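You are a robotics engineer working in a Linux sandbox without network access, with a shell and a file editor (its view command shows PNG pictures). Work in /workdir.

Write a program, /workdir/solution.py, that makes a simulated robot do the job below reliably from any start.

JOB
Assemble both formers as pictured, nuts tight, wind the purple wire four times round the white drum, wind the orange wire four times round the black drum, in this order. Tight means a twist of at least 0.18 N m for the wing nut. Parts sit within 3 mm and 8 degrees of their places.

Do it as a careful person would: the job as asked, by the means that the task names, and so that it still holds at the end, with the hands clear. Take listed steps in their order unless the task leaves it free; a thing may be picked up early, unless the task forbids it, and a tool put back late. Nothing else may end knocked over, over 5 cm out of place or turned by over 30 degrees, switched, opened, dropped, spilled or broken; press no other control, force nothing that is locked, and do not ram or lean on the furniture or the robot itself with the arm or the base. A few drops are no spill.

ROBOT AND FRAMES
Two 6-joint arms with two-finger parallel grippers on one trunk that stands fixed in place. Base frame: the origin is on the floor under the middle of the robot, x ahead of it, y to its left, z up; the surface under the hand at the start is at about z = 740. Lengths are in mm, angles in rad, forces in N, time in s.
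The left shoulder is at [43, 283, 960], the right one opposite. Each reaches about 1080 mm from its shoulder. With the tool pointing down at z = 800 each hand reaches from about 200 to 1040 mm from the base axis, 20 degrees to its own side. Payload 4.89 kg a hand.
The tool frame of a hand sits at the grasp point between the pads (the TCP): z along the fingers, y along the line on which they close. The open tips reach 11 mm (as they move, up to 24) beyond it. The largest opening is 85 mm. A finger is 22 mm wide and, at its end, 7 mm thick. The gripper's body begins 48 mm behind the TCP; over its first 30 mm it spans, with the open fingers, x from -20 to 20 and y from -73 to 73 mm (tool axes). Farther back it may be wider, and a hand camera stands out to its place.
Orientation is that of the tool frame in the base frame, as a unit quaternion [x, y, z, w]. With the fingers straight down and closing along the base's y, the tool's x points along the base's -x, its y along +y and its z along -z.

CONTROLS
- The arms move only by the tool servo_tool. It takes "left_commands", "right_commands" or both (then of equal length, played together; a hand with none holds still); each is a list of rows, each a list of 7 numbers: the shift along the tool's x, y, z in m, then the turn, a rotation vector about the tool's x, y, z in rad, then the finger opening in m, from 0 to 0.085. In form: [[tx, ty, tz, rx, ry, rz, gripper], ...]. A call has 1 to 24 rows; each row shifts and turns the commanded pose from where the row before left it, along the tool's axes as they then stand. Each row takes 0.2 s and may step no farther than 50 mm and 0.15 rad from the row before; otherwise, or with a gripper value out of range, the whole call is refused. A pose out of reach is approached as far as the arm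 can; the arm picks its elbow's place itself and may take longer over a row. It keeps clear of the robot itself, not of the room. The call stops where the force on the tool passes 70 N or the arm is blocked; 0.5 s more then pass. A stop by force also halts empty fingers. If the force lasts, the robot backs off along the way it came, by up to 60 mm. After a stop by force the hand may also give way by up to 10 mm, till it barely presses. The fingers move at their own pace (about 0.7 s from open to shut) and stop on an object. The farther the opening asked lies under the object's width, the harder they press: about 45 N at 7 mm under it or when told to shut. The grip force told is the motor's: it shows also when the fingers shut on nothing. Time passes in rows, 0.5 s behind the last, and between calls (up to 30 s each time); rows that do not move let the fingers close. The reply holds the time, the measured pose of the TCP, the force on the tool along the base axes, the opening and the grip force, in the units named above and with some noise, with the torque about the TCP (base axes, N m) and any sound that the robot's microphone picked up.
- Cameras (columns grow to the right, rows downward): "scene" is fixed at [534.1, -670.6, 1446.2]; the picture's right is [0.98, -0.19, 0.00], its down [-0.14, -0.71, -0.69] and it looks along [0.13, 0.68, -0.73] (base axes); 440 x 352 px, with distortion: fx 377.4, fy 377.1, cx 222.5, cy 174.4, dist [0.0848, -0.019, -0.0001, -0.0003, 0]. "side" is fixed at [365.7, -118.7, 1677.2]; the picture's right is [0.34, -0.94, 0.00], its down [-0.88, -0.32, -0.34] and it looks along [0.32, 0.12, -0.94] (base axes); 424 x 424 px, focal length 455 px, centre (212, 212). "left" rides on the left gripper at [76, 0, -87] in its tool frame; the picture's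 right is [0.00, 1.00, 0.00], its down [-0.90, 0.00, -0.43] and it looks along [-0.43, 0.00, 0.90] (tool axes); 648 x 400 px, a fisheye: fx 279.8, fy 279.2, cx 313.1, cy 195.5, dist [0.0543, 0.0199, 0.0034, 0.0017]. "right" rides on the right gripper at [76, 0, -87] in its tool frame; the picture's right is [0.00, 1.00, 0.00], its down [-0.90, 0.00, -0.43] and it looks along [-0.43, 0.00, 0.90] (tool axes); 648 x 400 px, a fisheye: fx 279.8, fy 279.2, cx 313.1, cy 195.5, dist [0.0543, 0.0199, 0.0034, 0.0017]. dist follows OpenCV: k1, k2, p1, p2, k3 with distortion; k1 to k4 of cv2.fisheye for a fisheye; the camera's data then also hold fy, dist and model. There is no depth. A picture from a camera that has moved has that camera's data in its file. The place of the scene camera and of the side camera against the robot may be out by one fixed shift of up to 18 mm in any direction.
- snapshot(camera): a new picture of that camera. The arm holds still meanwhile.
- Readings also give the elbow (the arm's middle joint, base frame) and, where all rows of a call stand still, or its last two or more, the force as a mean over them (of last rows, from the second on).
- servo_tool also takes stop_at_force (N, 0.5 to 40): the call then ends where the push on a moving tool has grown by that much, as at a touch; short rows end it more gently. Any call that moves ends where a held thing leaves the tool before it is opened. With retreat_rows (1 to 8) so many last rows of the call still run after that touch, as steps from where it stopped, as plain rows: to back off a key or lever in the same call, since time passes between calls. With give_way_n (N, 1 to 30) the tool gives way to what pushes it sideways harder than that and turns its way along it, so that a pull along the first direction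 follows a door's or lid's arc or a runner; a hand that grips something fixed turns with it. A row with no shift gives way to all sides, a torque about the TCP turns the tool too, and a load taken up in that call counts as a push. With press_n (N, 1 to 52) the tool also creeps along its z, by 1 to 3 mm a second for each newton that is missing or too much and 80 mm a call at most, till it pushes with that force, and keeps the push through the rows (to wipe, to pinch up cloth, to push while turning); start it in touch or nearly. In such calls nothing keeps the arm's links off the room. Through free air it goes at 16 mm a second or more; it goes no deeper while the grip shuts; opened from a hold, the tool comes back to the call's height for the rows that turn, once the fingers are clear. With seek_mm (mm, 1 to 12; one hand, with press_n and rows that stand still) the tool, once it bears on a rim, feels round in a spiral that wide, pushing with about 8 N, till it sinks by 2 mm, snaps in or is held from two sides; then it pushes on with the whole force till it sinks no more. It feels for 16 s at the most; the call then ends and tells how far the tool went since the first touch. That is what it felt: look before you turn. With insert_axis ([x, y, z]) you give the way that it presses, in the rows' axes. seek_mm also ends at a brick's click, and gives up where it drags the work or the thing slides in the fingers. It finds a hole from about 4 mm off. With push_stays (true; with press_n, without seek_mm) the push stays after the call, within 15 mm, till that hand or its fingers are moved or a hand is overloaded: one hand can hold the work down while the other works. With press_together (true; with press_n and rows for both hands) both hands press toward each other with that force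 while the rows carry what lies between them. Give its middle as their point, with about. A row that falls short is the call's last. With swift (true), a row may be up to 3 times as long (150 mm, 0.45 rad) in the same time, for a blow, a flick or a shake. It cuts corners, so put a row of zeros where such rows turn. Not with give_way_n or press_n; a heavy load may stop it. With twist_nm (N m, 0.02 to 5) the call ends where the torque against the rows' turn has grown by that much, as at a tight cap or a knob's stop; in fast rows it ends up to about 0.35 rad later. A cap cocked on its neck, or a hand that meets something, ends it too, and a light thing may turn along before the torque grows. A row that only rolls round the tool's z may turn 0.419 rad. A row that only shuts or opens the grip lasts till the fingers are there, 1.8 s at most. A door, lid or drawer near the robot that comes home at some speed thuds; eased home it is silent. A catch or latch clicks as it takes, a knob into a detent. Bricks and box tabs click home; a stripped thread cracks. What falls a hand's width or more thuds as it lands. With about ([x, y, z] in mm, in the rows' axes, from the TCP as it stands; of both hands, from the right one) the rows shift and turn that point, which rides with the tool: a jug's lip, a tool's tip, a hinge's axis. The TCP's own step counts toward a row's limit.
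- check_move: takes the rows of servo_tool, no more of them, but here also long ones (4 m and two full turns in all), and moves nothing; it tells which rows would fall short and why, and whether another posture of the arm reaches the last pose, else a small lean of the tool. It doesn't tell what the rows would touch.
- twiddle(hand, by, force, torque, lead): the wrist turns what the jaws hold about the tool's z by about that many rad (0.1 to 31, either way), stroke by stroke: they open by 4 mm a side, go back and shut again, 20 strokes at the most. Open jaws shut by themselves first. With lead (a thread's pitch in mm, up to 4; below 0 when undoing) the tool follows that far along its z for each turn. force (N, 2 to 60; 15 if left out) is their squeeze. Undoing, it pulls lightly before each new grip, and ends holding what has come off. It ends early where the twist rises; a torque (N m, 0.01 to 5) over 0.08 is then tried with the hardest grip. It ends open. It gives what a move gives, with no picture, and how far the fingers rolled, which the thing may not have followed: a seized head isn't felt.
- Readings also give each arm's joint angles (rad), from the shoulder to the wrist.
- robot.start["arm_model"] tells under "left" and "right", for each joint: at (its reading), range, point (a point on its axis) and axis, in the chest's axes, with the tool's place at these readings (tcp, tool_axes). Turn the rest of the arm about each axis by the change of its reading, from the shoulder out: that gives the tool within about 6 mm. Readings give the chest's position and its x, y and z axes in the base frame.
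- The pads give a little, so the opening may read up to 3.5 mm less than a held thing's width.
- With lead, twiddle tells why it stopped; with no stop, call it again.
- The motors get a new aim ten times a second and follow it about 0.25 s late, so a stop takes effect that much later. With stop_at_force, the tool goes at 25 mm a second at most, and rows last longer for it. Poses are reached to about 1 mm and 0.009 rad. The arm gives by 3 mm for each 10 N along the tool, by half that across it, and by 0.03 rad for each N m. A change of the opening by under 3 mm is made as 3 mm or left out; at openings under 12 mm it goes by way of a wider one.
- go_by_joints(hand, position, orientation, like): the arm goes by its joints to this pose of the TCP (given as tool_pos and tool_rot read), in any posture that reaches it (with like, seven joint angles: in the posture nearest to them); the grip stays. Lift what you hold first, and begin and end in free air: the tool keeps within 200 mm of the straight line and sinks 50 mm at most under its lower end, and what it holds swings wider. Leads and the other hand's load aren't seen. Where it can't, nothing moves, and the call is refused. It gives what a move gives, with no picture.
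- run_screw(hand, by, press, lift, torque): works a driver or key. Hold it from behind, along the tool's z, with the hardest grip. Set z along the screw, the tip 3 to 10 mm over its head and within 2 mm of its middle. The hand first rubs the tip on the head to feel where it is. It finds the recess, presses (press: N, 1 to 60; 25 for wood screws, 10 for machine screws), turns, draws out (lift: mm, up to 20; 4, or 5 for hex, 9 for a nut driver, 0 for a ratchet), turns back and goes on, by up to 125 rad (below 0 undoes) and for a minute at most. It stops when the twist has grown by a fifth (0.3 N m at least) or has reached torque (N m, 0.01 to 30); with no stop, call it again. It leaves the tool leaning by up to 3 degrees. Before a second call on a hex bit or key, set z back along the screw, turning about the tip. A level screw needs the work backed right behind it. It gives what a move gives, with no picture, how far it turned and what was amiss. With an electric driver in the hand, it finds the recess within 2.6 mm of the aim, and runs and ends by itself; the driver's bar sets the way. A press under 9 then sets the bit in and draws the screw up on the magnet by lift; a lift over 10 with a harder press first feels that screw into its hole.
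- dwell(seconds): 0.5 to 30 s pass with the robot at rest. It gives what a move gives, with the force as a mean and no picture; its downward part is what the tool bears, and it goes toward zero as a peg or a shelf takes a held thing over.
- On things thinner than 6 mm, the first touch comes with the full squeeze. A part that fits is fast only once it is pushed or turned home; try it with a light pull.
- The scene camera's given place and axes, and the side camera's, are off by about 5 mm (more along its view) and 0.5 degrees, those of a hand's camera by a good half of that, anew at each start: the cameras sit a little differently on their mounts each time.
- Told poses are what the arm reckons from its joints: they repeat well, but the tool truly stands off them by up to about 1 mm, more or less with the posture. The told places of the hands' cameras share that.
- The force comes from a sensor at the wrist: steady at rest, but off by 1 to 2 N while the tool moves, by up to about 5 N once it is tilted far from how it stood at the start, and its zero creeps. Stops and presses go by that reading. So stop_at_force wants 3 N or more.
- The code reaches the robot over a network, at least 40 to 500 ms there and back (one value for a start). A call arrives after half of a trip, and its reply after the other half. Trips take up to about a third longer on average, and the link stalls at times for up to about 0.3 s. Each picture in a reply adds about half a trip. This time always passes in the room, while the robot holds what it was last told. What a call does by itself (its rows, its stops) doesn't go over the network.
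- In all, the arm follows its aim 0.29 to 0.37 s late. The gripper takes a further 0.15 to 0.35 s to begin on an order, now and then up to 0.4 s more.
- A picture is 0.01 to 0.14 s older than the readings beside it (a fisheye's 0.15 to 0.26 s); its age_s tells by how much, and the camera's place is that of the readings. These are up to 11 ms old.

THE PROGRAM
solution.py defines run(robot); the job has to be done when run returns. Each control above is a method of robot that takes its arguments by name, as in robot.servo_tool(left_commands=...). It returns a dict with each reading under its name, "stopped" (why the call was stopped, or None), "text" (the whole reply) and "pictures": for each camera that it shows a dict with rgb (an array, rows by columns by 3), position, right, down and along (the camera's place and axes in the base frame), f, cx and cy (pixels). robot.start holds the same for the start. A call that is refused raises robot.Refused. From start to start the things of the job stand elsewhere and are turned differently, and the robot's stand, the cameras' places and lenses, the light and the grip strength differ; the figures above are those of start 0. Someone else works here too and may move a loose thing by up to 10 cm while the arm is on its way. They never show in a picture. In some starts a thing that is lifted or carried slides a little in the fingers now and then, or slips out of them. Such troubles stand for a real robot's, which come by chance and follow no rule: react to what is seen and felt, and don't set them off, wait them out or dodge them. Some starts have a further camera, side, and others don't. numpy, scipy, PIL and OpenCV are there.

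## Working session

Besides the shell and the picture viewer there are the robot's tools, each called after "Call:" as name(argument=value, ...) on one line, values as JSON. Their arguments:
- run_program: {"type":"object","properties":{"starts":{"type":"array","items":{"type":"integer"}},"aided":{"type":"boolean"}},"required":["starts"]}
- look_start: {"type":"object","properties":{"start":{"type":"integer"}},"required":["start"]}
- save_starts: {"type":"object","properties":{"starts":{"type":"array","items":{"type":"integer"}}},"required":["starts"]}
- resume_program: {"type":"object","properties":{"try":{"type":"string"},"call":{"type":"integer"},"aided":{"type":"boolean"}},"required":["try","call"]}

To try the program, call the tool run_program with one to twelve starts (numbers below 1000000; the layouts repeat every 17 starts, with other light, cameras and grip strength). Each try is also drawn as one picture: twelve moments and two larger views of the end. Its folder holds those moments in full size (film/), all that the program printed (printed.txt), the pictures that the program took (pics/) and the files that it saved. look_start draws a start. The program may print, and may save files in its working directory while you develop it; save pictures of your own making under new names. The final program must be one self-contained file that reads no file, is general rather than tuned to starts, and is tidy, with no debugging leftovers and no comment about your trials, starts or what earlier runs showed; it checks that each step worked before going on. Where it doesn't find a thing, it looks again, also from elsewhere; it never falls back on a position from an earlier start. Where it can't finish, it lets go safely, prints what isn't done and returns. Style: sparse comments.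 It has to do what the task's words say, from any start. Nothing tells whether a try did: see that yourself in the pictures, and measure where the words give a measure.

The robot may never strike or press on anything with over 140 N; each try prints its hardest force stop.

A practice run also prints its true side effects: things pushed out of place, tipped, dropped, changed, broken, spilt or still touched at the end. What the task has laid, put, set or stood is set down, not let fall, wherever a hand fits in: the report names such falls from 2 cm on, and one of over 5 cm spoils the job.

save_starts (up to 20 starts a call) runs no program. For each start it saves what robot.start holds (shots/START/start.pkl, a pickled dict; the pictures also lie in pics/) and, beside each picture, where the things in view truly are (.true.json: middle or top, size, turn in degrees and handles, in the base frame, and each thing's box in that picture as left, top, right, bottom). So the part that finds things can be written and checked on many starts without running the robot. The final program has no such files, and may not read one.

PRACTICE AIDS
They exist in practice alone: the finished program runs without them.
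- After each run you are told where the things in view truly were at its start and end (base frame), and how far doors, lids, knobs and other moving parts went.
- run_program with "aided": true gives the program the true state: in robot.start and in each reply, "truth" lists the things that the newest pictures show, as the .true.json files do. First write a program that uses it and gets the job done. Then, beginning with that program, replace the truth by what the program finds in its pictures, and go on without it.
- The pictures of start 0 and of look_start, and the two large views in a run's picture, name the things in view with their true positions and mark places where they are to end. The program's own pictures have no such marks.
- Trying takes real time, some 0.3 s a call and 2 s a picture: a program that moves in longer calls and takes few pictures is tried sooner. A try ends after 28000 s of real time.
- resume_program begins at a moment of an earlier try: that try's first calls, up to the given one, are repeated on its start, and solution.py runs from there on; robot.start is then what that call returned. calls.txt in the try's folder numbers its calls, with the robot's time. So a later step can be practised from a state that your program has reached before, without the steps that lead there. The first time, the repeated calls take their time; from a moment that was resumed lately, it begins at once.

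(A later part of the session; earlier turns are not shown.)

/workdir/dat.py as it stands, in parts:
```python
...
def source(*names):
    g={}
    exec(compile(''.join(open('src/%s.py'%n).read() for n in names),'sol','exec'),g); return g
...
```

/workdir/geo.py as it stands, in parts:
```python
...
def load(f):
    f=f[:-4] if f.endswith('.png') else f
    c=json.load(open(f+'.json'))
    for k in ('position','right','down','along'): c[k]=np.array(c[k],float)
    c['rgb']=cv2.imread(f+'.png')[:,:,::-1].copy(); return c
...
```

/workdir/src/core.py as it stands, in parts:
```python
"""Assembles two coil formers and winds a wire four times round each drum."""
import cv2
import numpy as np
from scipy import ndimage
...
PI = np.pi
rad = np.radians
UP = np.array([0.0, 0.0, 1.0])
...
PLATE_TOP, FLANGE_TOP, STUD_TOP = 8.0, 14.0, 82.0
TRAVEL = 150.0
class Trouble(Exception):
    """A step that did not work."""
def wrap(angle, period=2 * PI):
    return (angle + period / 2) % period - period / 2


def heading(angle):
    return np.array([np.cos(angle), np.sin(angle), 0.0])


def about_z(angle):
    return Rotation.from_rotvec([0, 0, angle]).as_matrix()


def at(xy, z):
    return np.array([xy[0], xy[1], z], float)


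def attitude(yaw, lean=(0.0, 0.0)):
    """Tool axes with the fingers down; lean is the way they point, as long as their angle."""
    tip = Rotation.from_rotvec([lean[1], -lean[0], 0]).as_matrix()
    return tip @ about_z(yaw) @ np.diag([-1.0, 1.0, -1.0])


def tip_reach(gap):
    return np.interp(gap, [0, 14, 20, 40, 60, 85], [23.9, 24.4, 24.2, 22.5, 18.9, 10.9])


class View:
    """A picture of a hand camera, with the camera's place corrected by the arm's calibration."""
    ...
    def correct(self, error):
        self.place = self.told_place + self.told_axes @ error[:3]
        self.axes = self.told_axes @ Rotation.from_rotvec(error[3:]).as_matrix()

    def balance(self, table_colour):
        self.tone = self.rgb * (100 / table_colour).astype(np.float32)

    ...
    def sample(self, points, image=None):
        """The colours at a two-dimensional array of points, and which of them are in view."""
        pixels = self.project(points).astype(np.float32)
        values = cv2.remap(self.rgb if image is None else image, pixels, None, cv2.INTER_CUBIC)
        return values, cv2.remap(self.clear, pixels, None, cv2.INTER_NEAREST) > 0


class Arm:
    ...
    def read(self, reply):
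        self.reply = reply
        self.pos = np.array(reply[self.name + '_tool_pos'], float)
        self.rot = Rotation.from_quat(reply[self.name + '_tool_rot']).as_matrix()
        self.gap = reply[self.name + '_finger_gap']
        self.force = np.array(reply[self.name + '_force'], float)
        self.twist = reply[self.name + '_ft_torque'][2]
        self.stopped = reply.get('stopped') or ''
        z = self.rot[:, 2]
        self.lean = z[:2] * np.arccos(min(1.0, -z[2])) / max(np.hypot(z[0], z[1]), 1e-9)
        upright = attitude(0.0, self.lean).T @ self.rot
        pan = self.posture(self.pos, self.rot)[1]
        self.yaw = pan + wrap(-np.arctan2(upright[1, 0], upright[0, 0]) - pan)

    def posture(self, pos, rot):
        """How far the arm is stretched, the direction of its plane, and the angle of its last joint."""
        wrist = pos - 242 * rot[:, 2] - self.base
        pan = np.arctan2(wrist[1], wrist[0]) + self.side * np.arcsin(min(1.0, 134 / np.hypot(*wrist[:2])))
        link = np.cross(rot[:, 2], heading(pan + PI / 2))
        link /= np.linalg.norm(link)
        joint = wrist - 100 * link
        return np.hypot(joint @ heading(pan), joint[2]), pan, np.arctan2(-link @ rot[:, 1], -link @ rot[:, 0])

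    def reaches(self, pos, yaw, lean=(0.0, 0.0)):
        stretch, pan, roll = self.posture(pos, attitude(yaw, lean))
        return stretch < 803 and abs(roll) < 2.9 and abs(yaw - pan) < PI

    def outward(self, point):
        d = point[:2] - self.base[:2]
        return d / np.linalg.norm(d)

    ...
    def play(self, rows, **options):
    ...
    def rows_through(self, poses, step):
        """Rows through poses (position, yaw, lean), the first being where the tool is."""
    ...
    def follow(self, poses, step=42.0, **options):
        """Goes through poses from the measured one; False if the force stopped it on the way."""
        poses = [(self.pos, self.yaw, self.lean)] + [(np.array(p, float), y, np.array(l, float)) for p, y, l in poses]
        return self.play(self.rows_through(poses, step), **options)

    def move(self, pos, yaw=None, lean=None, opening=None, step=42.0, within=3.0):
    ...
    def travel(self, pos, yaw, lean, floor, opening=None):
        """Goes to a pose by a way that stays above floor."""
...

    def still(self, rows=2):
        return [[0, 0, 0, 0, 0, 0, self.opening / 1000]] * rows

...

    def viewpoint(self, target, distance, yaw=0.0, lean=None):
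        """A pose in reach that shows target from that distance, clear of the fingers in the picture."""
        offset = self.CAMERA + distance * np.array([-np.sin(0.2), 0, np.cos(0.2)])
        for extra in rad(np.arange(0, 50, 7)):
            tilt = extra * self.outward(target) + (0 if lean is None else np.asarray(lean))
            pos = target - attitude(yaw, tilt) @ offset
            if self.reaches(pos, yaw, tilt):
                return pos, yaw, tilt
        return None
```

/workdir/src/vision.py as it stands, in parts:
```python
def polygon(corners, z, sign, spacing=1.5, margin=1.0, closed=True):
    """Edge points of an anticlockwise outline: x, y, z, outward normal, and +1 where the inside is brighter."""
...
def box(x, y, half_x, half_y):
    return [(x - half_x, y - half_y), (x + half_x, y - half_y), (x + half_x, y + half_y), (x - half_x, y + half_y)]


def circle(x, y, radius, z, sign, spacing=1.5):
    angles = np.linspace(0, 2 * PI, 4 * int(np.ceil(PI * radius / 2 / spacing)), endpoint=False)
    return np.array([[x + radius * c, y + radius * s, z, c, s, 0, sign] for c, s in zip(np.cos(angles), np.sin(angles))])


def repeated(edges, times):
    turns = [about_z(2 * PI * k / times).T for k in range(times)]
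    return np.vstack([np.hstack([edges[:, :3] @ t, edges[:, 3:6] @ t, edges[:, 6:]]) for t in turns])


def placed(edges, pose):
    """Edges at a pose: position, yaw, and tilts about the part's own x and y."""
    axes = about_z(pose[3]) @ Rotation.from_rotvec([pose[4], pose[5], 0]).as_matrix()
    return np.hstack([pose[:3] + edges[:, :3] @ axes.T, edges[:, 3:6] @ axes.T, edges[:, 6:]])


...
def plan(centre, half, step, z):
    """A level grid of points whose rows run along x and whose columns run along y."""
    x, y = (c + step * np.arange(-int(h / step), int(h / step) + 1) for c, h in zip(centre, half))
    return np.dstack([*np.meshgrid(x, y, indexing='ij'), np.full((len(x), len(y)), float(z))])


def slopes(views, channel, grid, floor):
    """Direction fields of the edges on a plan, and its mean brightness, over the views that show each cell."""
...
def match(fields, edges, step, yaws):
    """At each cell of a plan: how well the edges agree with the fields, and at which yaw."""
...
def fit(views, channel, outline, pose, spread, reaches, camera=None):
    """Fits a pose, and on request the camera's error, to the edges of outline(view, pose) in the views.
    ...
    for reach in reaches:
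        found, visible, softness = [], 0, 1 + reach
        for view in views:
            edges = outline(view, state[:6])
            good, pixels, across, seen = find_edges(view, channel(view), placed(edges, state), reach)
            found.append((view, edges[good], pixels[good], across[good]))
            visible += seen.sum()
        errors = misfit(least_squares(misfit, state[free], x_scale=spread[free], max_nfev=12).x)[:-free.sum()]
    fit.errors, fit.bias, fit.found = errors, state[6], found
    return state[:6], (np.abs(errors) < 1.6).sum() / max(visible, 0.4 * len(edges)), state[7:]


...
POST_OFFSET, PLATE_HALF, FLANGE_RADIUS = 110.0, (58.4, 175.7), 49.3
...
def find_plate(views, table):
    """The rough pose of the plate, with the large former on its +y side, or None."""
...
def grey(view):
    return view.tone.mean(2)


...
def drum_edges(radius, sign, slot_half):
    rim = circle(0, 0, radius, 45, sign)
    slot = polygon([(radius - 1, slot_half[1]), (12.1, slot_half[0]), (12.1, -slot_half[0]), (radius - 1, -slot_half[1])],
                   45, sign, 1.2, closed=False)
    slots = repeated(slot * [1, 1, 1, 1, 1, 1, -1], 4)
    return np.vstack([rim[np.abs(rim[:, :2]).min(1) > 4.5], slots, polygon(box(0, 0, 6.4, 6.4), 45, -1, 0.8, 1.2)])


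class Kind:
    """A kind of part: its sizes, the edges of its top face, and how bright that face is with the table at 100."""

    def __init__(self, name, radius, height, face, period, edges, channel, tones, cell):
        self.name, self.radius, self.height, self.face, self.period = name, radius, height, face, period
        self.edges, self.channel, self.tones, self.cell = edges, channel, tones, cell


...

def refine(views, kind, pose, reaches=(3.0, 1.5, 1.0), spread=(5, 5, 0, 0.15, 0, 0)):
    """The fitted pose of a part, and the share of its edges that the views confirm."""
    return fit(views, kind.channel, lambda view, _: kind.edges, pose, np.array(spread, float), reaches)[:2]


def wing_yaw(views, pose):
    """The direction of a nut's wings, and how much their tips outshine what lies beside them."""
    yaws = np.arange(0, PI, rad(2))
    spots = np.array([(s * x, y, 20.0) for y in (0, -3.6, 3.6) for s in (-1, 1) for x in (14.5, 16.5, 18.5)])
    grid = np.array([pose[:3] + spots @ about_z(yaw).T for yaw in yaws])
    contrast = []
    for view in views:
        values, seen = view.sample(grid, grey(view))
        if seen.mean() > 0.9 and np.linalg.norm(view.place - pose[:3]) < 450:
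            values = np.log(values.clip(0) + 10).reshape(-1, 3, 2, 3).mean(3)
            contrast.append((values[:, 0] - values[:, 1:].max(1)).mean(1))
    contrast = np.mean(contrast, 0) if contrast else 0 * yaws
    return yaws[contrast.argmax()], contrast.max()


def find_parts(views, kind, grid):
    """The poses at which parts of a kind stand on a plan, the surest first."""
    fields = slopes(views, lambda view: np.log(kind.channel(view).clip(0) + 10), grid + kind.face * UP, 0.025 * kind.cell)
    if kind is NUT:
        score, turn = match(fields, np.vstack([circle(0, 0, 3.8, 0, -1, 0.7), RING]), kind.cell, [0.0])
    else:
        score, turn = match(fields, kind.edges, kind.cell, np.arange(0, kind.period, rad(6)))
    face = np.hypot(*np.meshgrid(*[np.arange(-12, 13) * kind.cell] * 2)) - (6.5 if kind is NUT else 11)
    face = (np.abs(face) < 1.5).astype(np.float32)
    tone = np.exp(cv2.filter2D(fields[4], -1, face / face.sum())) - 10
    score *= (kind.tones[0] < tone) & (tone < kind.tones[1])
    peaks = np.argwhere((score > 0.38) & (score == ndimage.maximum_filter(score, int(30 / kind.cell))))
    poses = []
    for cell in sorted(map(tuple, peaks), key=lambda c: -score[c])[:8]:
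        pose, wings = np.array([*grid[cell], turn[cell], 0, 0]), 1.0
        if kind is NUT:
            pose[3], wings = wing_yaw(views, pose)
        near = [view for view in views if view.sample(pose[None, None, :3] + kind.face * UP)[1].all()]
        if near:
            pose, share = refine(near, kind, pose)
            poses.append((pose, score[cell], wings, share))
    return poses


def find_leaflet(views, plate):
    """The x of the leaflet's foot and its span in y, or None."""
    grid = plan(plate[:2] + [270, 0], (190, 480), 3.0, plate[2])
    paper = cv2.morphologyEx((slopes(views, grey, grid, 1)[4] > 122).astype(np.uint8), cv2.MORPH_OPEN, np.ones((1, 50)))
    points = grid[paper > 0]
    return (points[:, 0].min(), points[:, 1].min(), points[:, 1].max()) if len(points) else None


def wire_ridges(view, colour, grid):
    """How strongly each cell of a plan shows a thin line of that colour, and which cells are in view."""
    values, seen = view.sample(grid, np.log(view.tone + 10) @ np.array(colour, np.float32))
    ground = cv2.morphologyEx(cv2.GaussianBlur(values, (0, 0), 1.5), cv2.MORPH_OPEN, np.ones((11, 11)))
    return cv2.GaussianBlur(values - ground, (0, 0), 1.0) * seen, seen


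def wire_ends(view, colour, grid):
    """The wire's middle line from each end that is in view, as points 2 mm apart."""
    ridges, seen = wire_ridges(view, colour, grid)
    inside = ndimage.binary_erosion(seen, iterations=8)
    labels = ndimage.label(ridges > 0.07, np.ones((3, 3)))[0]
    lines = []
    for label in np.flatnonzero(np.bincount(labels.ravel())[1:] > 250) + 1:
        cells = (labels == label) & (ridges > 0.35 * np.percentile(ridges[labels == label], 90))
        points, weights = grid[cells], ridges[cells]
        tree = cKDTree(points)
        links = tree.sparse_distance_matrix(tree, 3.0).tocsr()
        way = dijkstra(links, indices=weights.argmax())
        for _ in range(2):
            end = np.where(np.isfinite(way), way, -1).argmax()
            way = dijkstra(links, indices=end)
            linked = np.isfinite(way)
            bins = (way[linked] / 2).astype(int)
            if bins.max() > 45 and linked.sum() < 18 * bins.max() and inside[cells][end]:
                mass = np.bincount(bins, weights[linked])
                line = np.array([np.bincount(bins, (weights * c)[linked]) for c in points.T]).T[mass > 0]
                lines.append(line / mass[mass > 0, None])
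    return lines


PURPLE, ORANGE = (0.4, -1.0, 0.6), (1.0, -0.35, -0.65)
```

```bash
cd /workdir && python - <<'EOF'
s=open('src/core.py').read()
# arm: split(), settling look, guarded lowering
a=s.index("        z = self.rot[:, 2]\n"); b=s.index("    def posture(self")
s=s[:a]+'''        self.yaw, self.lean = self.split(self.pos, self.rot)

    def split(self, pos, rot):
        """The yaw, within half a turn of the arm's plane, and the lean of a tool pose."""
        z = rot[:, 2]
        lean = z[:2] * np.arccos(min(1.0, -z[2])) / max(np.hypot(z[0], z[1]), 1e-9)
        upright = attitude(0.0, lean).T @ rot
        pan = self.posture(pos, rot)[1]
        return pan + wrap(-np.arctan2(upright[1, 0], upright[0, 0]) - pan), lean

'''+s[b:]
a=s.index("    def still(self"); b=s.index("    def viewpoint(self")
s=s[:a]+'''    def lower(self, z, force=5.0, step=5.0):
        """Goes straight down to z; False if it touched something first."""
        return self.follow([(at(self.pos, z), self.yaw, self.lean)], step, stop_at_force=force)

    def still(self, rows=2):
        return [[0, 0, 0, 0, 0, 0, self.opening / 1000]] * rows

    def grip(self, opening):
        self.opening = opening
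        self.play(self.still(1))

    def rest(self):
        self.read(self.robot.dwell(seconds=0.5))

    def look(self):
        self.rest()
        return View(self.robot.snapshot(camera=self.name)['pictures'][self.name], self)

'''+s[b:]
open('src/core.py','w').write(s)

s=open('src/vision.py').read()
s=s.replace('''def placed(edges, pose):
    """Edges at a pose: position, yaw, and tilts about the part's own x and y."""
    axes = about_z(pose[3]) @ Rotation.from_rotvec([pose[4], pose[5], 0]).as_matrix()
''','''def axes_of(pose):
    """A pose is a position, a yaw, and tilts about the part's own x and y."""
    return about_z(pose[3]) @ Rotation.from_rotvec([pose[4], pose[5], 0]).as_matrix()


def placed(edges, pose):
    axes = axes_of(pose)
''')
s=s.replace("    fit.errors, fit.bias, fit.found = errors, state[6], found\n","")
a=s.index("class Kind:"); b=s.index("def refine(")
s=s[:a]+'''@dataclass(eq=False)
class Kind:
    """A kind of part. Heights count from its foot; tones are the limits of its face's brightness, the table's being 100."""
    name: str
    height: float
    face: float
    period: float
    edges: np.ndarray
    channel: object
    tones: tuple
    cell: float
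    discs: list
    width: float
    opening: float
    grip_height: float
    seat: float


RING = circle(0, 0, 9.15, 11, 1, 1.0)
NUT_EDGES = np.vstack([circle(0, 0, 3.8, 11, -1, 0.7), RING[np.abs(RING[:, 1]) > 3.5],
                       repeated(polygon(box(16.3, 0, 3.3, 1.65), 20, 1, 1.0, 0.7), 2)])
STAR_EDGES = np.vstack([repeated(polygon([(16, 0), (34.6, 23.3), (23.3, 34.6), (0, 16)], 9, 1, closed=False), 4),
                        polygon(box(0, 0, 6.4, 6.4), 9, -1, 0.8, 1.2)])
WHITE = Kind('white drum', 45, 45, PI / 2, drum_edges(27.0, 1, (2.45, 2.95)), grey, (100, 400), 1.5,
             discs=[(0, 0, 27)], width=53.5, opening=72, grip_height=43, seat=14)
BLACK = Kind('black drum', 45, 45, PI / 2, drum_edges(20.9, 0, (3.1, 3.2)), grey, (0, 85), 1.5,
             discs=[(0, 0, 21)], width=41.5, opening=60, grip_height=44, seat=14)
STAR = Kind('star', 9, 9, PI / 2, STAR_EDGES, yellow, (100, 400), 2.0,
            discs=[(0, 0, 21)] + [(x, y, 13) for x, y in box(0, 0, 22, 22)], width=48.5, opening=68, grip_height=22.3, seat=59)
NUT = Kind('nut', 20, 11, PI, NUT_EDGES, grey, (40, 400), 1.0,
           discs=[(0, 0, 9.5), (-14, 0, 6), (14, 0, 6)], width=18, opening=32, grip_height=27, seat=68)
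KINDS = (WHITE, BLACK, STAR, NUT)


'''+s[b:]
a=s.index("def find_parts("); b=s.index("def find_leaflet(")
s=s[:a]+'''def find_parts(views, kind, grid, least, check_tone=True):
    """The poses on a plan at which at least that share of a part's edges is confirmed, the surest first."""
    fields = slopes(views, lambda view: np.log(kind.channel(view).clip(0) + 10), grid + kind.face * UP, 0.025 * kind.cell)
    if kind is NUT:
        score, turn = match(fields, np.vstack([circle(0, 0, 3.8, 0, -1, 0.7), RING]), kind.cell, [0.0])
    else:
        score, turn = match(fields, kind.edges, kind.cell, np.arange(0, kind.period, rad(6)))
    if check_tone:
        ring = np.hypot(*np.meshgrid(*[np.arange(-12, 13) * kind.cell] * 2)) - (6.5 if kind is NUT else 11)
        ring = (np.abs(ring) < 1.5).astype(np.float32)
        tone = np.exp(cv2.filter2D(fields[4], -1, ring / ring.sum())) - 10
        score *= (kind.tones[0] < tone) & (tone < kind.tones[1])
    peaks = np.argwhere((score > 0.3) & (score == ndimage.maximum_filter(score, int(30 / kind.cell))))
    found = []
    for cell in sorted(map(tuple, peaks), key=lambda c: -score[c])[:7]:
        pose = np.array([*grid[cell], turn[cell], 0, 0])
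        near = [view for view in views if view.sample(pose[None, None, :3] + kind.face * UP)[1].all()]
        if kind is NUT:
            pose[3] = wing_yaw(near, pose)
        if near:
            pose, share = refine(near, kind, pose)
            if share >= least:
                found.append((share * score[cell], pose))
    return [pose for _, pose in sorted(found, key=lambda item: -item[0])]


'''+s[b:]
a=s.index("def wing_yaw("); b=s.index("def find_parts(")
s=s[:a]+'''def wing_yaw(views, pose):
    """The direction in which a nut's wing tips outshine what lies beside them."""
    yaws = np.arange(0, PI, rad(2))
    spots = np.array([(s * x, y, 20.0) for y in (0, -3.6, 3.6) for s in (-1, 1) for x in (14.5, 16.5, 18.5)])
    grid = np.array([pose[:3] + spots @ about_z(yaw).T for yaw in yaws])
    contrast = 0 * yaws
    for view in views:
        values, seen = view.sample(grid, grey(view))
        values = np.log(values.clip(0) + 10).reshape(-1, 3, 2, 3).mean(3)
        contrast += ((values[:, 0] - values[:, 1:].max(1)) * seen.reshape(-1, 3, 2, 3)[:, 0].all(2)).mean(1)
    return yaws[contrast.argmax()]


'''+s[b:]
a=s.index("def find_leaflet("); b=s.index("def wire_ridges(")
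s=s[:a]+'''def find_leaflet(views, plate):
    """The x of the leaflet's foot, which is far off if there is none."""
    grid = plan(plate[:2] + [270, 0], (190, 480), 3.0, plate[2])
    paper = cv2.morphologyEx((slopes(views, grey, grid, 1)[4] > 118).astype(np.uint8), cv2.MORPH_OPEN, np.ones((1, 50)))
    return grid[paper > 0][:, 0].min(initial=2000.0) - 10


'''+s[b:]
s=s.replace("bins.max() > 45","bins.max() > 35").replace("[1:] > 250","[1:] > 150")
open('src/vision.py','w').write(s)
s=open('src/core.py').read()
s=s.replace('import cv2\n','from dataclasses import dataclass\n\nimport cv2\n')
open('src/core.py','w').write(s)
EOF
cat > src/job.py <<'EOF'


def hand_points(opening):
    """Points on the fingers, the gripper's body and its camera, in the tool frame."""
    g, tip = opening / 2, tip_reach(opening)
    depths = np.concatenate([np.arange(0, 48, 6.0), np.arange(48, 130, 10.0)])
    half_x = np.interp(depths, [0, 30, 38, 90, 130], [11, 11, 20, 22, 40])
    half_y = np.interp(depths, [0, 19, 36, 44, 60, 85], [g + 7.5, g + 14, g + 18, g + 32, g + 38, 74])
    points = [(x, s * y, tip - d) for d, hx, hy in zip(depths, half_x, half_y) for x in (-hx, 0, hx) for s in (-1, 1)
              for y in ((g, hy) if d < 65 else (0, hy / 2, hy))]
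    points += [(x, y, z) for x, z in ((40, -70), (70, -68), (98, -80), (98, -115)) for y in (-25, 0, 25)]
    return np.array(points, float)


@dataclass(eq=False)
class Part:
    kind: Kind
    pose: np.ndarray


@dataclass(eq=False)
class Former:
    """end is +1 or -1: the end of the plate at which its post stands."""
    name: str
    end: float
    drum: Kind
    wire: str
    colour: tuple
    mounted: list


@dataclass(eq=False)
class Grasp:
    arm: Arm
    pos: np.ndarray
    yaw: float
    lean: np.ndarray
    opening: float
    width: float
    direct: bool


class Hold:
    """How a part sits in a hand."""

    def __init__(self, arm, kind, pose):
        self.arm, self.kind = arm, kind
        self.offset, self.turn = (arm.pos - pose[:3]) @ axes_of(pose), axes_of(pose).T @ arm.rot

    def pose(self):
        axes = self.arm.rot @ self.turn.T
        yaw = np.arctan2(axes[1, 0] - axes[0, 1], axes[0, 0] + axes[1, 1])
        tilt = Rotation.from_matrix(about_z(-yaw) @ axes).as_rotvec()
        return np.array([*(self.arm.pos - axes @ self.offset), yaw, *tilt[:2]])

    def tool(self, foot, yaw):
        """The tool's position, yaw and lean with the part upright at that place."""
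        pos = foot + about_z(yaw) @ self.offset
        return (pos, *self.arm.split(pos, about_z(yaw) @ self.turn))


class Bench:
    """What is known of the things on the table, and the ways to learn it."""

    def __init__(self, robot):
        self.arms = [Arm(robot, 'left'), Arm(robot, 'right')]
        self.formers = [Former('large', 1, WHITE, 'purple', PURPLE, []), Former('small', -1, BLACK, 'orange', ORANGE, [])]
        self.plates, self.parts = {}, []
        self.table, self.leaflet = 740.0, 2000.0

    @property
    def floor(self):
        return self.table + TRAVEL

    @property
    def plate(self):
        return self.plates[self.arms[0]]

    def post(self, former, plate=None):
        plate = self.plate if plate is None else plate
        return plate[:3] + former.end * POST_OFFSET * heading(plate[3] + PI / 2)

    def hands(self, former):
        """The arm on the former's side, and the other."""
        return self.arms[::1 if self.post(former)[1] > self.plate[1] else -1]

    def ground(self, points):
        x, y = np.moveaxis(np.abs((points - self.plate[:3]) @ about_z(self.plate[3]))[..., :2], -1, 0)
        level = np.where((x < PLATE_HALF[0]) & (y < PLATE_HALF[1]), PLATE_TOP, 0.0)
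        return self.table + np.where(np.hypot(x, y - POST_OFFSET) < FLANGE_RADIUS, FLANGE_TOP, level)

    def clearance(self, points, but=None, plate=True):
        """The least distance from points to the things on the table."""
        discs = []
        for former in self.formers:
            heights = [(FLANGE_RADIUS, FLANGE_TOP), (9, STUD_TOP)]
            heights += [(43 if kind is STAR else 27, kind.seat + kind.height) for kind in former.mounted]
            discs += [(*self.post(former)[:2], radius, self.table + top) for radius, top in heights]
        for part in self.parts:
            if part is not but:
                discs += [(*(part.pose[:3] + about_z(part.pose[3]) @ (x, y, 0))[:2], radius, part.pose[2] + part.kind.height)
                          for x, y, radius in part.kind.discs]
        discs = np.array(discs)
        beside = np.linalg.norm(points[:, None, :2] - discs[:, :2], axis=2) - discs[:, 2]
        least = np.maximum(beside, points[:, 2:] - discs[:, 3]).min()
        if plate:
            local = (points - self.plate[:3]) @ about_z(self.plate[3])
            least = min(least, (np.abs(local) - [*PLATE_HALF, PLATE_TOP]).max(1).min())
        return min(least, (self.leaflet + 0.5 * (points[:, 2] - self.table) - points[:, 0]).min())

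    def room(self, pos, yaw, lean, opening, **options):
        return self.clearance(pos + hand_points(opening) @ attitude(yaw, lean).T, **options)

    def park(self, arm):
        home = np.array([430.0, 430.0 * arm.side, self.table + 280])
        if np.linalg.norm(arm.pos - home) > 10:
            arm.travel(home, 0.0, (0, 0), self.floor)

    def bring(self, arm, pos, yaw, lean, opening=None):
        """Takes a hand to a pose over the things, with the other out of its way."""
        self.park(self.arms[arm is self.arms[0]])
        arm.travel(pos, yaw, lean, self.floor, opening)

    def looks(self, arm, aims):
        """Pictures for those aims (target, distance, yaw, lean) that the arm can take."""
        views = []
        for target, *rest in aims:
            pose = arm.viewpoint(at(target, self.table), *rest)
            if pose is not None:
                self.bring(arm, *pose, 85.0)
                views.append(arm.look())
        return views

    def wide_aims(self, arm):
        middle = self.plates[arm][:2]
        return [(middle + (x, y * arm.side), 360, 0.0) for x, y in ((130, 140), (-80, 110))]

    def calibrate(self, arm):
        """Finds the plate, and from several views of it how the hand's camera sits on its mount."""
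        views, plate = [], None
        for x, y in ((680, 80), (800, 250), (560, 200), (800, -50)):
            views += self.looks(arm, [((x, y * arm.side), 430, 0.0)])
            plate = find_plate(views, self.table)
            if plate is not None:
                break
        else:
            raise Trouble('the plate was not found')
        self.plates[arm] = plate
        near = plate[:2] + (0, 75 * arm.side)
        pan = arm.pan(near)
        aims = [(near, distance, pan + turn, tilt * heading(pan + turn)[:2])
                for turn, tilt, distance in ((0, 0, 240), (-1.9, -0.3, 270), (-0.6, 0.4, 240), (1.0, -0.3, 270), (2.4, 0.2, 240))]
        views += self.looks(arm, self.wide_aims(arm) + aims)
        plate, share, error = fit(views, red, plate_outline, plate, np.array([20, 20, 3, 0.1, 0, 0]), (9, 5, 3, 1.5, 1), np.zeros(6))
        if share < 0.5:
            raise Trouble('the plate was not seen well enough')
        colours, seen = views[0].sample(plan(plate, (150, 330), 5.0, plate[2]))
        self.plates[arm], arm.camera_error, arm.table_colour = plate, error, np.median(colours[seen], 0)
        for view in views:
            view.correct(error)
            view.balance(arm.table_colour)
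        return views

    def survey(self):
        views = [view for arm in self.arms for view in self.calibrate(arm)]
        self.table = np.mean([plate[2] for plate in self.plates.values()])
        self.leaflet = find_leaflet(views, self.plate)
        self.parts = self.scan(views, self.plate[:2] + (30, 0), (260, 480), 0.45)

    def search(self):
        """Takes stock of the loose parts anew, from more places."""
        views = []
        for arm in sorted(self.arms, key=lambda arm: arm.pos[2]):
            middle = self.plates[arm][:2]
            views += self.looks(arm, self.wide_aims(arm) + [(middle + (x, 300 * arm.side), 360, 0.0) for x in (-80, 130)]
                                + [(middle, 300, arm.pan(middle))])
        self.parts = self.scan(views, self.plate[:2] + (30, 0), (260, 560), 0.42)

    def scan(self, views, centre, half, least):
        parts = []
        for kind in KINDS:
            loose = sum(kind not in former.mounted and kind in (former.drum, STAR, NUT) for former in self.formers)
            if loose:
                grid = plan(centre, half, kind.cell, self.table)
                grid[..., 2] = self.ground(grid)
                poses = [pose for pose in find_parts(views, kind, grid, least)
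                         if min(np.linalg.norm((pose[:3] - self.post(former))[:2]) for former in self.formers) > 18]
                parts += [Part(kind, pose) for pose in poses[:loose]]
        return parts

    def look_closely(self, arm, part):
        """Updates the part and its neighbours from one picture; False if the part is not in it."""
        fresh, stale = self.scan([arm.look()], part.pose, (135, 135), 0.65), list(self.parts)
        pairs = [(np.linalg.norm((new.pose - old.pose)[:2]), new, old) for new in fresh for old in stale if new.kind is old.kind]
        for distance, new, old in sorted(pairs, key=lambda pair: pair[0]):
            if distance < 130 and new in fresh and old in stale:
                old.pose = new.pose
                fresh.remove(new)
                stale.remove(old)
        self.parts += fresh
        return part not in stale


class Assembly:
    """Puts the parts on the posts."""

    def __init__(self, bench):
        self.bench, self.hold = bench, None

    def grasps(self, part, former, arms):
        """The ways to take a part, with their costs. A direct grasp also serves to mount it."""
        bench, kind = self.bench, part.kind
        foot = part.pose[:3]
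        for arm in arms:
            pan = arm.pan(foot)
            mounts = arm.reaches(at(bench.post(former), bench.floor + 15), arm.pan(bench.post(former)))
            for k in range(0, 24, 1 if kind is former.drum else 6):
                yaw = pan + wrap(part.pose[3] + k * PI / 12 - pan)
                across = kind is NUT and k % 12 == 6
                width = 40.0 if across else kind.width
                for tilt in (0.0, 0.12) if kind is STAR else (0.0, 0.15, 0.3, 0.45, 0.6):
                    lean = tilt * heading(yaw)[:2] * np.sign(heading(yaw)[:2] @ arm.outward(foot))
                    tip = tip_reach(width)
                    rise = kind.grip_height + 3 * across - tip + 11 * np.sin(tilt) * (kind is not former.drum)
                    pos = foot + rise * UP - tip * attitude(yaw, lean)[:, 2]
                    if not (arm.reaches(pos, yaw, lean) and arm.reaches(at(pos, bench.floor), yaw, lean)):
                        continue
                    direct = mounts and tilt == 0 and k % 6 == 0 and not across
                    for margin in (kind.opening - kind.width, 7.0):
                        room = bench.room(pos, yaw, lean, width + margin, but=part, plate=foot[2] < bench.table + 4)
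                        cost = (-min(room, 6) + 0.3 * abs(yaw - pan) + 4 * tilt + (margin == 7) + 3.5 * (not direct)
                                + 1.5 * (arm is not bench.hands(former)[0]) * direct)
                        if room > 1:
                            yield cost, Grasp(arm, pos, yaw, lean, width + margin, width, direct)

    def best_grasp(self, part, former, arms):
        options = list(self.grasps(part, former, arms))
        if not options:
            raise Trouble('no hand can take the %s' % part.kind.name)
        return min(options, key=lambda option: option[0])[1]

    def choose(self, kind, former):
        bench = self.bench
        if not any(part.kind is kind for part in bench.parts):
            bench.search()
        parts = [part for part in bench.parts if part.kind is kind]
        if not parts:
            raise Trouble('no %s was found standing on the table' % kind.name)
        side = bench.hands(former)[0].side
        return max(parts, key=lambda part: side * part.pose[1] + 500 * (part.pose[2] > bench.table + 4))

    def take(self, part, former):
        bench = self.bench
        for _ in range(4):
            grasp, before = self.best_grasp(part, former, bench.arms), part.pose
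            arm = grasp.arm
            bench.bring(arm, at(grasp.pos, bench.floor), grasp.yaw, grasp.lean, 85.0)
            if not bench.look_closely(arm, part):
                bench.parts.remove(part)
                raise Trouble('the %s is not where it was' % part.kind.name)
            if np.linalg.norm((part.pose - before)[:2]) < 8:
                break
        grasp = self.best_grasp(part, former, [arm])
        arm.move(at(grasp.pos, bench.floor), grasp.yaw, grasp.lean, grasp.opening, within=1.0)
        if not arm.lower(grasp.pos[2]):
            raise Trouble('the fingers met something on their way to the %s' % part.kind.name)
        arm.move(grasp.pos, grasp.yaw, grasp.lean, within=0.6)
        arm.grip(0.0)
        if abs(arm.gap - grasp.width) > 4:
            arm.grip(grasp.opening)
            raise Trouble('the %s was not gripped well' % part.kind.name)
        turn = wrap(arm.yaw - part.pose[3], part.kind.period)
        pose = part.pose + [0, 0, 0, (arm.yaw - turn - part.pose[3]), 0, 0]
        bench.parts.remove(part)
        self.hold = Hold(arm, part.kind, pose)
        arm.move(at(arm.pos, bench.floor), step=25.0)
        return grasp

    def look_in_hand(self):
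        """Measures how the part sits in the fingers, and gives the picture."""
        arm, kind = self.hold.arm, self.hold.kind
        view, expected = arm.look(), self.hold.pose()
        found = find_parts([view], kind, plan(expected, (60, 60), kind.cell, expected[2]), 0.0, check_tone=False)
        starts = [expected] + [np.array([*pose[:3], expected[3] + wrap(pose[3] - expected[3], kind.period), *expected[4:]])
                               for pose in found[:1]]
        fits = [refine([view], kind, pose, (3, 2, 1, 0.7), (4, 4, 4, 0.1, 0.15, 0.15)) for pose in starts]
        pose, share = max(fits, key=lambda item: item[1])
        if abs(pose[2] - expected[2]) < 1.5 and np.hypot(*(pose - expected)[4:]) < 0.04:
            pose[[2, 4, 5]] = expected[[2, 4, 5]]
            pose = refine([view], kind, pose, (1.5, 0.7))[0]
        if share > 0.4:
            self.hold = Hold(arm, kind, pose)
        return view

    def best_stand(self, feet, yaws, opening, prefer=0.0):
        """Of the places and yaws given, the handiest for the held part: its foot and its yaw."""
        bench, hold, options = self.bench, self.hold, []
        arm = hold.arm
        for rank, foot in enumerate(feet):
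            for part_yaw in yaws:
                pos, yaw, lean = hold.tool(foot, part_yaw)
                if arm.reaches(pos, yaw, lean) and arm.reaches(at(pos, bench.floor), yaw, lean):
                    room = bench.room(pos, yaw, lean, opening, plate=False)
                    options.append((-min(room, 6) + abs(yaw - arm.pan(pos) - prefer) + 0.2 * rank, foot, part_yaw))
        if not options:
            raise Trouble('the %s hand cannot bring the %s there' % (arm.name, hold.kind.name))
        return min(options, key=lambda option: option[0])[1:]

    def let_go(self, opening):
        arm, self.hold = self.hold.arm, None
        arm.grip(opening)
        arm.move(at(arm.pos, self.bench.floor), step=25.0)

    def set_down(self, taker):
        """Stands the held part on the free middle of the plate, within the taker's reach."""
        bench, arm, kind = self.bench, self.hold.arm, self.hold.kind
        plate, opening = bench.plates[arm], min(arm.gap + 14, 85.0)
        spots = [(0, 0), (-14, 8), (-20, 16), (-30, 16), (-100, 0), (-100, 60), (-100, -60), (-140, 0), (110, 0), (110, 90)]
        feet = [plate[:3] + (x, y * taker.side, 0) for x, y in spots]
        feet = [at(foot, bench.ground(foot)) for foot in feet]
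        size = max(np.hypot(x, y) + radius for x, y, radius in kind.discs)
        rim = circle(0, 0, size, 2, 0, 8.0)[:, :3]
        feet = [foot for foot in feet if taker.reaches(at(foot, bench.floor + 10), taker.pan(foot))
                and bench.clearance(foot + rim, plate=foot[2] < bench.table + 4) > 2]
        foot, yaw = self.best_stand(feet, plate[3] + np.arange(12) * PI / 6, opening)
        pos, *bearing = self.hold.tool(foot, yaw)
        arm.travel(at(pos, bench.floor), *bearing, bench.floor)
        self.look_in_hand()
        pos, *bearing = self.hold.tool(foot, yaw)
        arm.move(at(pos, bench.floor), *bearing)
        arm.lower(pos[2] + 10)
        arm.lower(pos[2] - 12, force=3.0, step=2.0)
        bench.parts.append(Part(kind, np.array([*foot, yaw, 0, 0])))
        self.let_go(opening)

    def over_post(self, former, yaw):
        """Centres the held part just over the stud, and gives the post's place as this hand sees it."""
        bench, arm = self.bench, self.hold.arm
        plate = bench.plates[arm]
        above = (STUD_TOP + 8) * UP
        arm.travel(*self.hold.tool(bench.post(former, plate) + above, yaw), bench.floor)
        view = self.look_in_hand()
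        seen, share, _ = fit([view], red, plate_outline, plate, np.array([2, 2, 0, 0.002, 0, 0]), (2.5, 1.5, 1))
        post = bench.post(former, seen if share > 0.4 and np.linalg.norm(seen - plate) < 3 else plate)
        arm.move(*self.hold.tool(post + above, yaw), within=0.4)
        return post

    def slide_on(self, z):
        """Lowers the held part until its foot is at z, feeling for the hole where it bears on the post."""
        arm = self.hold.arm
        goal = z + arm.pos[2] - self.hold.pose()[2]
        for _ in range(3):
            arm.lower(goal - 4, step=4.0)
            if arm.pos[2] < goal + 2.5:
                return True
            bearing = arm.pos[2]
            arm.play(arm.still(3), press_n=10, seek_mm=3, insert_axis=list(-UP @ arm.rot))
            if arm.pos[2] > bearing - 4:
                break
        return arm.pos[2] < goal + 2.5

    def put_on(self, former):
        bench, kind = self.bench, self.hold.kind
        plate = bench.plates[self.hold.arm]
        yaws = plate[3] + (np.arange(24) * PI / 12 if kind is NUT else np.arange(4) * PI / 2)
        yaw = self.best_stand([bench.post(former) + kind.seat * UP], yaws, kind.opening, PI / 2 * (kind is NUT))[1]
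        for nudge in (0.0, 0.03, -0.03):
            post = self.over_post(former, yaw + nudge)
            if self.slide_on(post[2] + (NUT_START if kind is NUT else kind.seat)):
                break
        else:
            raise Trouble('the %s would not go on the post' % kind.name)
        if kind is NUT:
            self.screw(post)
        self.let_go(50.0 if kind is NUT else kind.opening)

    def turn(self, axis, angle, descent=0.0, **options):
        """Turns the hand clockwise about an upright axis; False if the twist stopped it."""
        arm = self.hold.arm
        poses = []
        for f in np.linspace(0, 1, int(abs(angle) / 0.13) + 2)[1:]:
            turned = about_z(-angle * f)
            poses.append((axis + turned @ (arm.pos - axis) - descent * f * UP, arm.yaw - angle * f, turned[:2, :2] @ arm.lean))
        return arm.follow(poses, **options)

    def start_thread(self, axis):
        """Gives the nut its first half turn, until a light pull shows that the thread has caught."""
        arm = self.hold.arm
        for _ in range(4):
            self.turn(axis, PI, PITCH / 2 + 1.2)
            arm.rest()
            pushed = arm.force[2]
            arm.follow([(arm.pos + 2.2 * UP, arm.yaw, arm.lean)])
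            arm.rest()
            if arm.force[2] < min(pushed - 4, -2.5):
                return
            self.turn(axis, -PI)
            arm.lower(arm.pos[2] - 6, force=4.0, step=2.0)
        raise Trouble('the nut did not catch on the thread')

    def stroke(self, axis, zero):
        """Half a turn of the nut; True once it is tight."""
        arm, end = self.hold.arm, self.hold.arm.yaw - PI
        torque = 0.0
        while arm.yaw > end + 0.03 or (torque > 0.1 and arm.yaw > end - 1.1):
            left = arm.yaw - end
            if torque < 0.1 and left > 0.03 and self.turn(axis, left, left / PI * (PITCH / 2 + 0.3), twist_nm=0.12):
                arm.rest()
            else:
                self.turn(axis, 0.09)
                arm.rest()
            torque = arm.twist - zero
            if torque > TIGHT:
                return True
        return False

    def screw(self, post):
        arm, axis = self.hold.arm, post.copy()
        start = arm.yaw
        self.start_thread(axis)
        turns = 0.5
        while turns < 9:
            arm.grip(50.0)
            foot = post[2] + max(NUT_START - PITCH * turns, NUT.seat)
            arm.move(at(axis, foot + 28.5), start, (0, 0), within=0.6)
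            arm.rest()
            zero, unloaded = arm.twist, arm.force.copy()
            arm.grip(0.0)
            if not 14 < arm.gap < 21:
                arm.grip(50.0)
                raise Trouble('the nut was not found on the stud')
            self.hold = Hold(arm, NUT, np.array([*at(axis, foot), start, 0, 0]))
            if self.stroke(axis, zero):
                return
            turns += 0.5
            axis[:2] += np.clip(0.08 * (arm.force - unloaded)[:2], -0.6, 0.6)
        raise Trouble('the nut did not get tight')

    def confirm(self, arm, kind, former):
        """Checks in a picture that the part sits on its seat."""
        view = arm.look()
        plate = self.bench.plates[arm]
        pose = np.array([*self.bench.post(former, plate) + kind.seat * UP, plate[3], 0, 0])
        if kind is NUT:
            pose[3] = wing_yaw([view], pose)
        seen, share = refine([view], kind, pose, (2.5, 1.5, 1), (1, 1, 3, 0.1, 0, 0))
        if share < 0.4 or np.linalg.norm(seen[:3] - pose[:3]) > 3:
            raise Trouble('the %s is not seen on its seat' % kind.name)

    def mount(self, kind, former):
        for _ in range(10):
            try:
                grasp = self.take(self.choose(kind, former), former)
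                if not grasp.direct:
                    self.set_down(self.bench.hands(former)[0])
                    continue
                self.put_on(former)
                self.confirm(grasp.arm, kind, former)
                former.mounted.append(kind)
                return
            except Trouble as trouble:
                print('Trying again:', trouble)
                self.recover(former)
        raise Trouble('the %s could not be put on the %s former' % (kind.name, former.name))

    def recover(self, former):
        """Leaves both hands empty and above the things."""
        for arm in self.bench.arms:
            arm.rest()
            if arm.pos[2] < self.bench.floor - 5:
                arm.move(at(arm.pos, self.bench.floor), step=25.0)
        if self.hold is not None and self.hold.arm.gap > 10:
            self.set_down(self.bench.hands(former)[0])
        self.hold = None


NUT_START, PITCH, TIGHT = 75.0, 1.25, 0.4


class Winding:
    """Winds one wire. The far hand lifts it by its finger tips and offers the end to the near hand, which carries it round."""

    def __init__(self, bench, former):
        self.bench, self.former = bench, former
        self.winder, self.helper = bench.hands(former)
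        self.side = self.winder.side
        self.post = bench.post(former, bench.plates[self.winder])
        self.meeting = self.post + (-153, -35 * self.side, 85)

    def line_near(self, view, centre, half):
        lines = wire_ends(view, self.former.colour, plan(centre, half, 1.0, self.bench.table + 1))
        return min(lines, key=lambda line: np.linalg.norm((line[0] - centre)[:2]), default=None)

    def find_end(self):
        for x, y, distance in ((-60, 80, 380), (-130, 0, 300), (0, 200, 400)):
            for view in self.bench.looks(self.winder, [(self.post[:2] + (x, y * self.side), distance, 0.0)]):
                line = self.line_near(view, self.post + (-130, 0, 0), (260, 400))
                if line is not None:
                    return line
        raise Trouble('no end of the %s wire was found' % self.former.wire)

    def pinch_pose(self, arm, line):
        way = line[32] - line[20]
        pan = arm.pan(line[26])
        return at(line[26], self.bench.table + 28), pan + wrap(np.arctan2(way[1], way[0]) - pan)

    def pinch(self, arm, line):
        """Takes the wire off the table, 52 mm from its end."""
        bench = self.bench
        for _ in range(3):
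            pos, yaw = self.pinch_pose(arm, line)
            bench.bring(arm, at(pos, bench.table + 110), yaw, (0, 0), 85.0)
            before, line = line, self.line_near(arm.look(), line[0], (170, 170))
            if line is None:
                raise Trouble('the end of the %s wire is not where it was' % self.former.wire)
            if np.linalg.norm(line[0] - before[0]) < 10:
                break
        pos, yaw = self.pinch_pose(arm, line)
        arm.move(pos + 14 * UP, yaw, (0, 0), 14.0, within=1.0)
        if not arm.lower(pos[2] + 2) or arm.lower(pos[2] - 9, force=3.0, step=1.0):
            raise Trouble('the table was not felt where the wire lies')
        arm.follow([(arm.pos - 1.5 * UP, arm.yaw, arm.lean)])
        arm.grip(0.0)

    def draw_closer(self, line):
        """The near hand drags the end to where the far hand reaches it."""
        arm = self.winder
        self.pinch(arm, line)
        shift = -45 * heading(arm.yaw)
        arm.follow([(arm.pos + 3 * UP, arm.yaw, arm.lean), (arm.pos + 3 * UP + shift, arm.yaw, arm.lean)], 10.0)
        arm.grip(20.0)

    def hand_over(self, line):
        bench, winder, helper, side = self.bench, self.winder, self.helper, self.side
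        self.pinch(helper, line)
        yaw = -rad(30) * side
        way, lean = heading(yaw), rad(62) * heading(yaw)[:2]
        winder.travel(self.post + (-253, 215 * side, 210), yaw, 0.8 * lean, bench.floor, 30.0)
        halfway = self.post + (-128, 5 * side, 50), (2 * helper.yaw + yaw) / 3, (0, 0)
        helper.follow([halfway, (self.meeting + 23 * UP, yaw, (0, 0))], 20.0)
        helper.look()
        winder.move(self.meeting - 100 * way + 10 * UP, yaw, lean)
        winder.look()
        winder.move(self.meeting - 42 * way + 4 * UP, yaw, lean, within=1.5)
        winder.look()
        winder.grip(0.0)
        helper.grip(25.0)
        helper.move(helper.pos + 80 * UP)
        bench.park(helper)
        winder.look()

    def orbit(self, turn, radius, height):
        return self.post + radius * heading(PI + 2 * PI * turn * self.side) + height * UP

    def carry_round(self):
        arm, yaw = self.winder, -rad(20) * self.side
        far = self.post + at(100 * arm.outward(self.post), 64)
        lean = next((tilt * arm.outward(self.post) for tilt in np.arange(0, 0.4, 0.04)
                     if arm.reaches(far, yaw, tilt * arm.outward(self.post))), None)
        arm.follow([(self.post + (-123, -35 * self.side, 110), yaw, lean), (self.orbit(0.055, 104, 64), yaw, lean)], 30.0)
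        arm.move(self.orbit(0.055, 104, 64), yaw, lean)
        arm.look()
        turns = np.arange(0.055, LAST_TURN + 0.01, 1 / 32)
        poses = [(self.orbit(t, np.interp(t, [0, 0.3, 3.9, 4.2], [104, 96, 96, 86]), 64), yaw, lean) for t in turns]
        rows = arm.rows_through(poses, 42.0)
        for i in range(0, len(rows), 8):
            if not arm.play(rows[i:i + 8]) or np.linalg.norm(arm.force) > 35:
                raise Trouble('the %s wire caught on something' % self.former.wire)
        arm.look()
        arm.move(arm.pos - 22 * UP)
        arm.grip(30.0)
        arm.move(at(arm.pos, self.bench.floor), step=20.0)

    def run(self):
        for _ in range(4):
            line = self.find_end()
            if self.helper.reaches(*self.pinch_pose(self.helper, line)) and self.helper.reaches(
                    at(line[26], self.bench.table + 110), self.pinch_pose(self.helper, line)[1]):
                break
            self.draw_closer(line)
        self.hand_over(line)
        self.carry_round()
        pan = self.winder.pan(self.post)
        self.bench.looks(self.winder, [(self.post[:2], 260, pan + a, 0.5 * heading(pan + a)[:2]) for a in (-1.0, 0.8)])


LAST_TURN = 4.31


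def run(robot):
    bench = Bench(robot)
    assembly = Assembly(bench)
    steps = [('finding the parts', bench.survey)]
    for kinds in ((WHITE, BLACK), (STAR, STAR), (NUT, NUT)):
        steps += [('the %s of the %s former' % (kind.name, former.name), partial(assembly.mount, kind, former))
                  for kind, former in zip(kinds, bench.formers)]
    steps += [('winding the %s wire' % former.wire, lambda former=former: Winding(bench, former).run()) for former in bench.formers]
    for index, (name, step) in enumerate(steps):
        try:
            step()
        except (Trouble, robot.Refused) as trouble:
            print('Stopped:', trouble)
            print('Not done:', '; '.join(name for name, _ in steps[index:]))
            break
    for arm in bench.arms:
        bench.park(arm)
EOF
sed -i 's/^from dataclasses import dataclass/from dataclasses import dataclass\nfrom functools import partial/' src/core.py
sed -i 's/^    g={}$/    g={"__name__":"__main__"}/' dat.py
cat > t10.py <<'EOF'
from dat import *
g=source('core','vision','job'); globals().update({k:v for k,v in g.items() if not k.startswith('__')})
LAY=pickle.load(open('layouts.pkl','rb'))
st=pickle.load(open('shots/0/start.pkl','rb'))
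robot=types.SimpleNamespace(start=st)
K={'white drum':WHITE,'black drum':BLACK,'keeper star':STAR,'wing nut':NUT}
for n in sorted(LAY):
    pl,lf,T=LAY[n]; b=Bench(robot); b.plates={a:pl for a in b.arms}; b.leaflet=pl[0]+230
    b.parts=[Part(K[t['name']],np.array([*t['centre'][:2],740,rad(t['yaw']),0,0])) for t in T]
    A=Assembly(b); line='%2d (%d,%d)'%(n,pl[0],pl[1])
    for kinds in ((WHITE, BLACK), (STAR, STAR), (NUT, NUT)):
        for kind,f in zip(kinds,b.formers):
            for it in range(3):
                p=A.choose(kind,f)
                try: gr=A.best_grasp(p,f,b.arms)
                except Trouble as e: line+=' NONE %s'%np.round(p.pose[:2]); b.parts.remove(p); break
                room=b.room(gr.pos,gr.yaw,gr.lean,gr.opening,but=p,plate=p.pose[2]<744)
                line+=' %s%s%s'%('| '+kind.name[0] if it==0 else '>',gr.arm.name[0].upper(),'' if gr.direct else '~%.0f'%np.degrees(np.linalg.norm(gr.lean)))+('x' if gr.width==40 else '')+('(%.0f)'%room if room<6 else '')
                b.parts.remove(p)
                if gr.direct: break
                arm=gr.arm; arm.pos=gr.pos; arm.rot=attitude(gr.yaw,gr.lean); A.hold=Hold(arm,kind,p.pose)
                class Stop(Exception): pass
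                bs=A.best_stand
                def spy(*a,**k):
                    r=bs(*a,**k); raise Stop(r)
                A.best_stand=spy; arm.gap=gr.width
                try: A.set_down(b.hands(f)[0])
                except Stop as e:
                    foot,yaw=e.args[0]; b.parts.append(Part(kind,np.array([*foot,yaw,0,0]))); line+='@%d,%d'%tuple((foot-pl[:3])[:2].round())
                del A.best_stand
            f.mounted.append(kind)
    print(line)
EOF
python t10.py
```

```text
Traceback (most recent call last):
  File "/workdir/t10.py", line 9, in <module>
    b.parts=[Part(K[t['name']],np.array([*t['centre'][:2],740,rad(t['yaw']),0,0])) for t in T]
                  ~^^^^^^^^^^^
KeyError: 'former leaflet'
```

```bash
cd /workdir && python -c "
import pickle
L=pickle.load(open('layouts.pkl','rb'))
for n in L:
    for t in L[n][2]:
        if 'leaf' in t['name']: print(n,L[n][0][:2].round(),t); break
" | head -3; sed -i 's/for t in T\]/for t in T if t["name"] in K]/' t10.py && python t10.py
```

```text
0 [704. -74.] {'name': 'former leaflet', 'centre': [1032.0, -75.0, 873.0], 'size': [420.0, 193.0, 265.0], 'yaw': -90.0, 'tilt': 0, 'foot_top_z': [740.0, 1005.0]}
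1 [703. -77.] {'name': 'former leaflet', 'centre': [1007.0, -43.0, 873.0], 'size': [420.0, 193.0, 265.0], 'yaw': -90.0, 'tilt': 0, 'foot_top_z': [740.0, 1005.0]}
2 [803.  25.] {'name': 'former leaflet', 'centre': [1132.0, 25.0, 873.0], 'size': [420.0, 193.0, 265.0], 'yaw': -90.0, 'tilt': 0, 'foot_top_z': [740.0, 1005.0]}
 0 (703,-74) | wR | bL | sL | sR | nL | nR~0x(5)@0,0 >R
 1 (703,-76) | wR | bR | sL | sR NONE [779.  10.] | nR
 2 (802,25) | wL | bL~9@0,0 >R | sL | sR~7@0,0 >R | nL~17x(6)@0,0 >L | nR
 3 (703,-25) | wR | bL | sL | sR | nL | nR
 4 (802,-74) | wR | bL~17@0,0 >R | sL~7@-14,8 >L | sR | nR~26x@-14,8 >L | nR
 5 (702,-75) | wR | bR | sL | sR | nL~0x(2)@0,0 >L | nR
 6 (803,-25) | wR~26@0,0 >L | bL~9@0,0 >R NONE [952. 141.] | sR~7@0,0 >R | nR~26x@0,0 >L | nR
 7 (752,-124) | wR | bR | sR~7@0,0 >L | sR | nL | nL~34@-20,-16 >R(6)
 8 (802,25) | wL~9@0,0 >L | bR | sL~7@0,0 >L NONE [ 988. -225.] | nL | nL~26@0,0 >R
 9 (803,-74) | wL | bR~26@0,0 >R | sL~7@-14,8 >L | sR | nL | nR
10 (703,-75) | wR | bL | sR | sR(5) | nL | nL~17x@-20,-16 >R
11 (703,-24) | wL | bR | sL | sR | nL(5) | nL~26x@0,0 >R
12 (804,-75) | wR~17@-14,8 >L | bL~0@-14,-8 >R | sL~7@-14,8 >L | sR | nL | nR
13 (702,73) | wL | bL | sL | sR | nL~26x(5)@0,0 >L | nR
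14 (802,-125) | wR | bR~17@0,0 >R NONE [946. 128.] | sR | nL | nR
15 (751,-75) | wR~9@0,0 >L | bL~9@0,0 >R | sL | sR | nR~0x(2)@0,0 >L | nR
```

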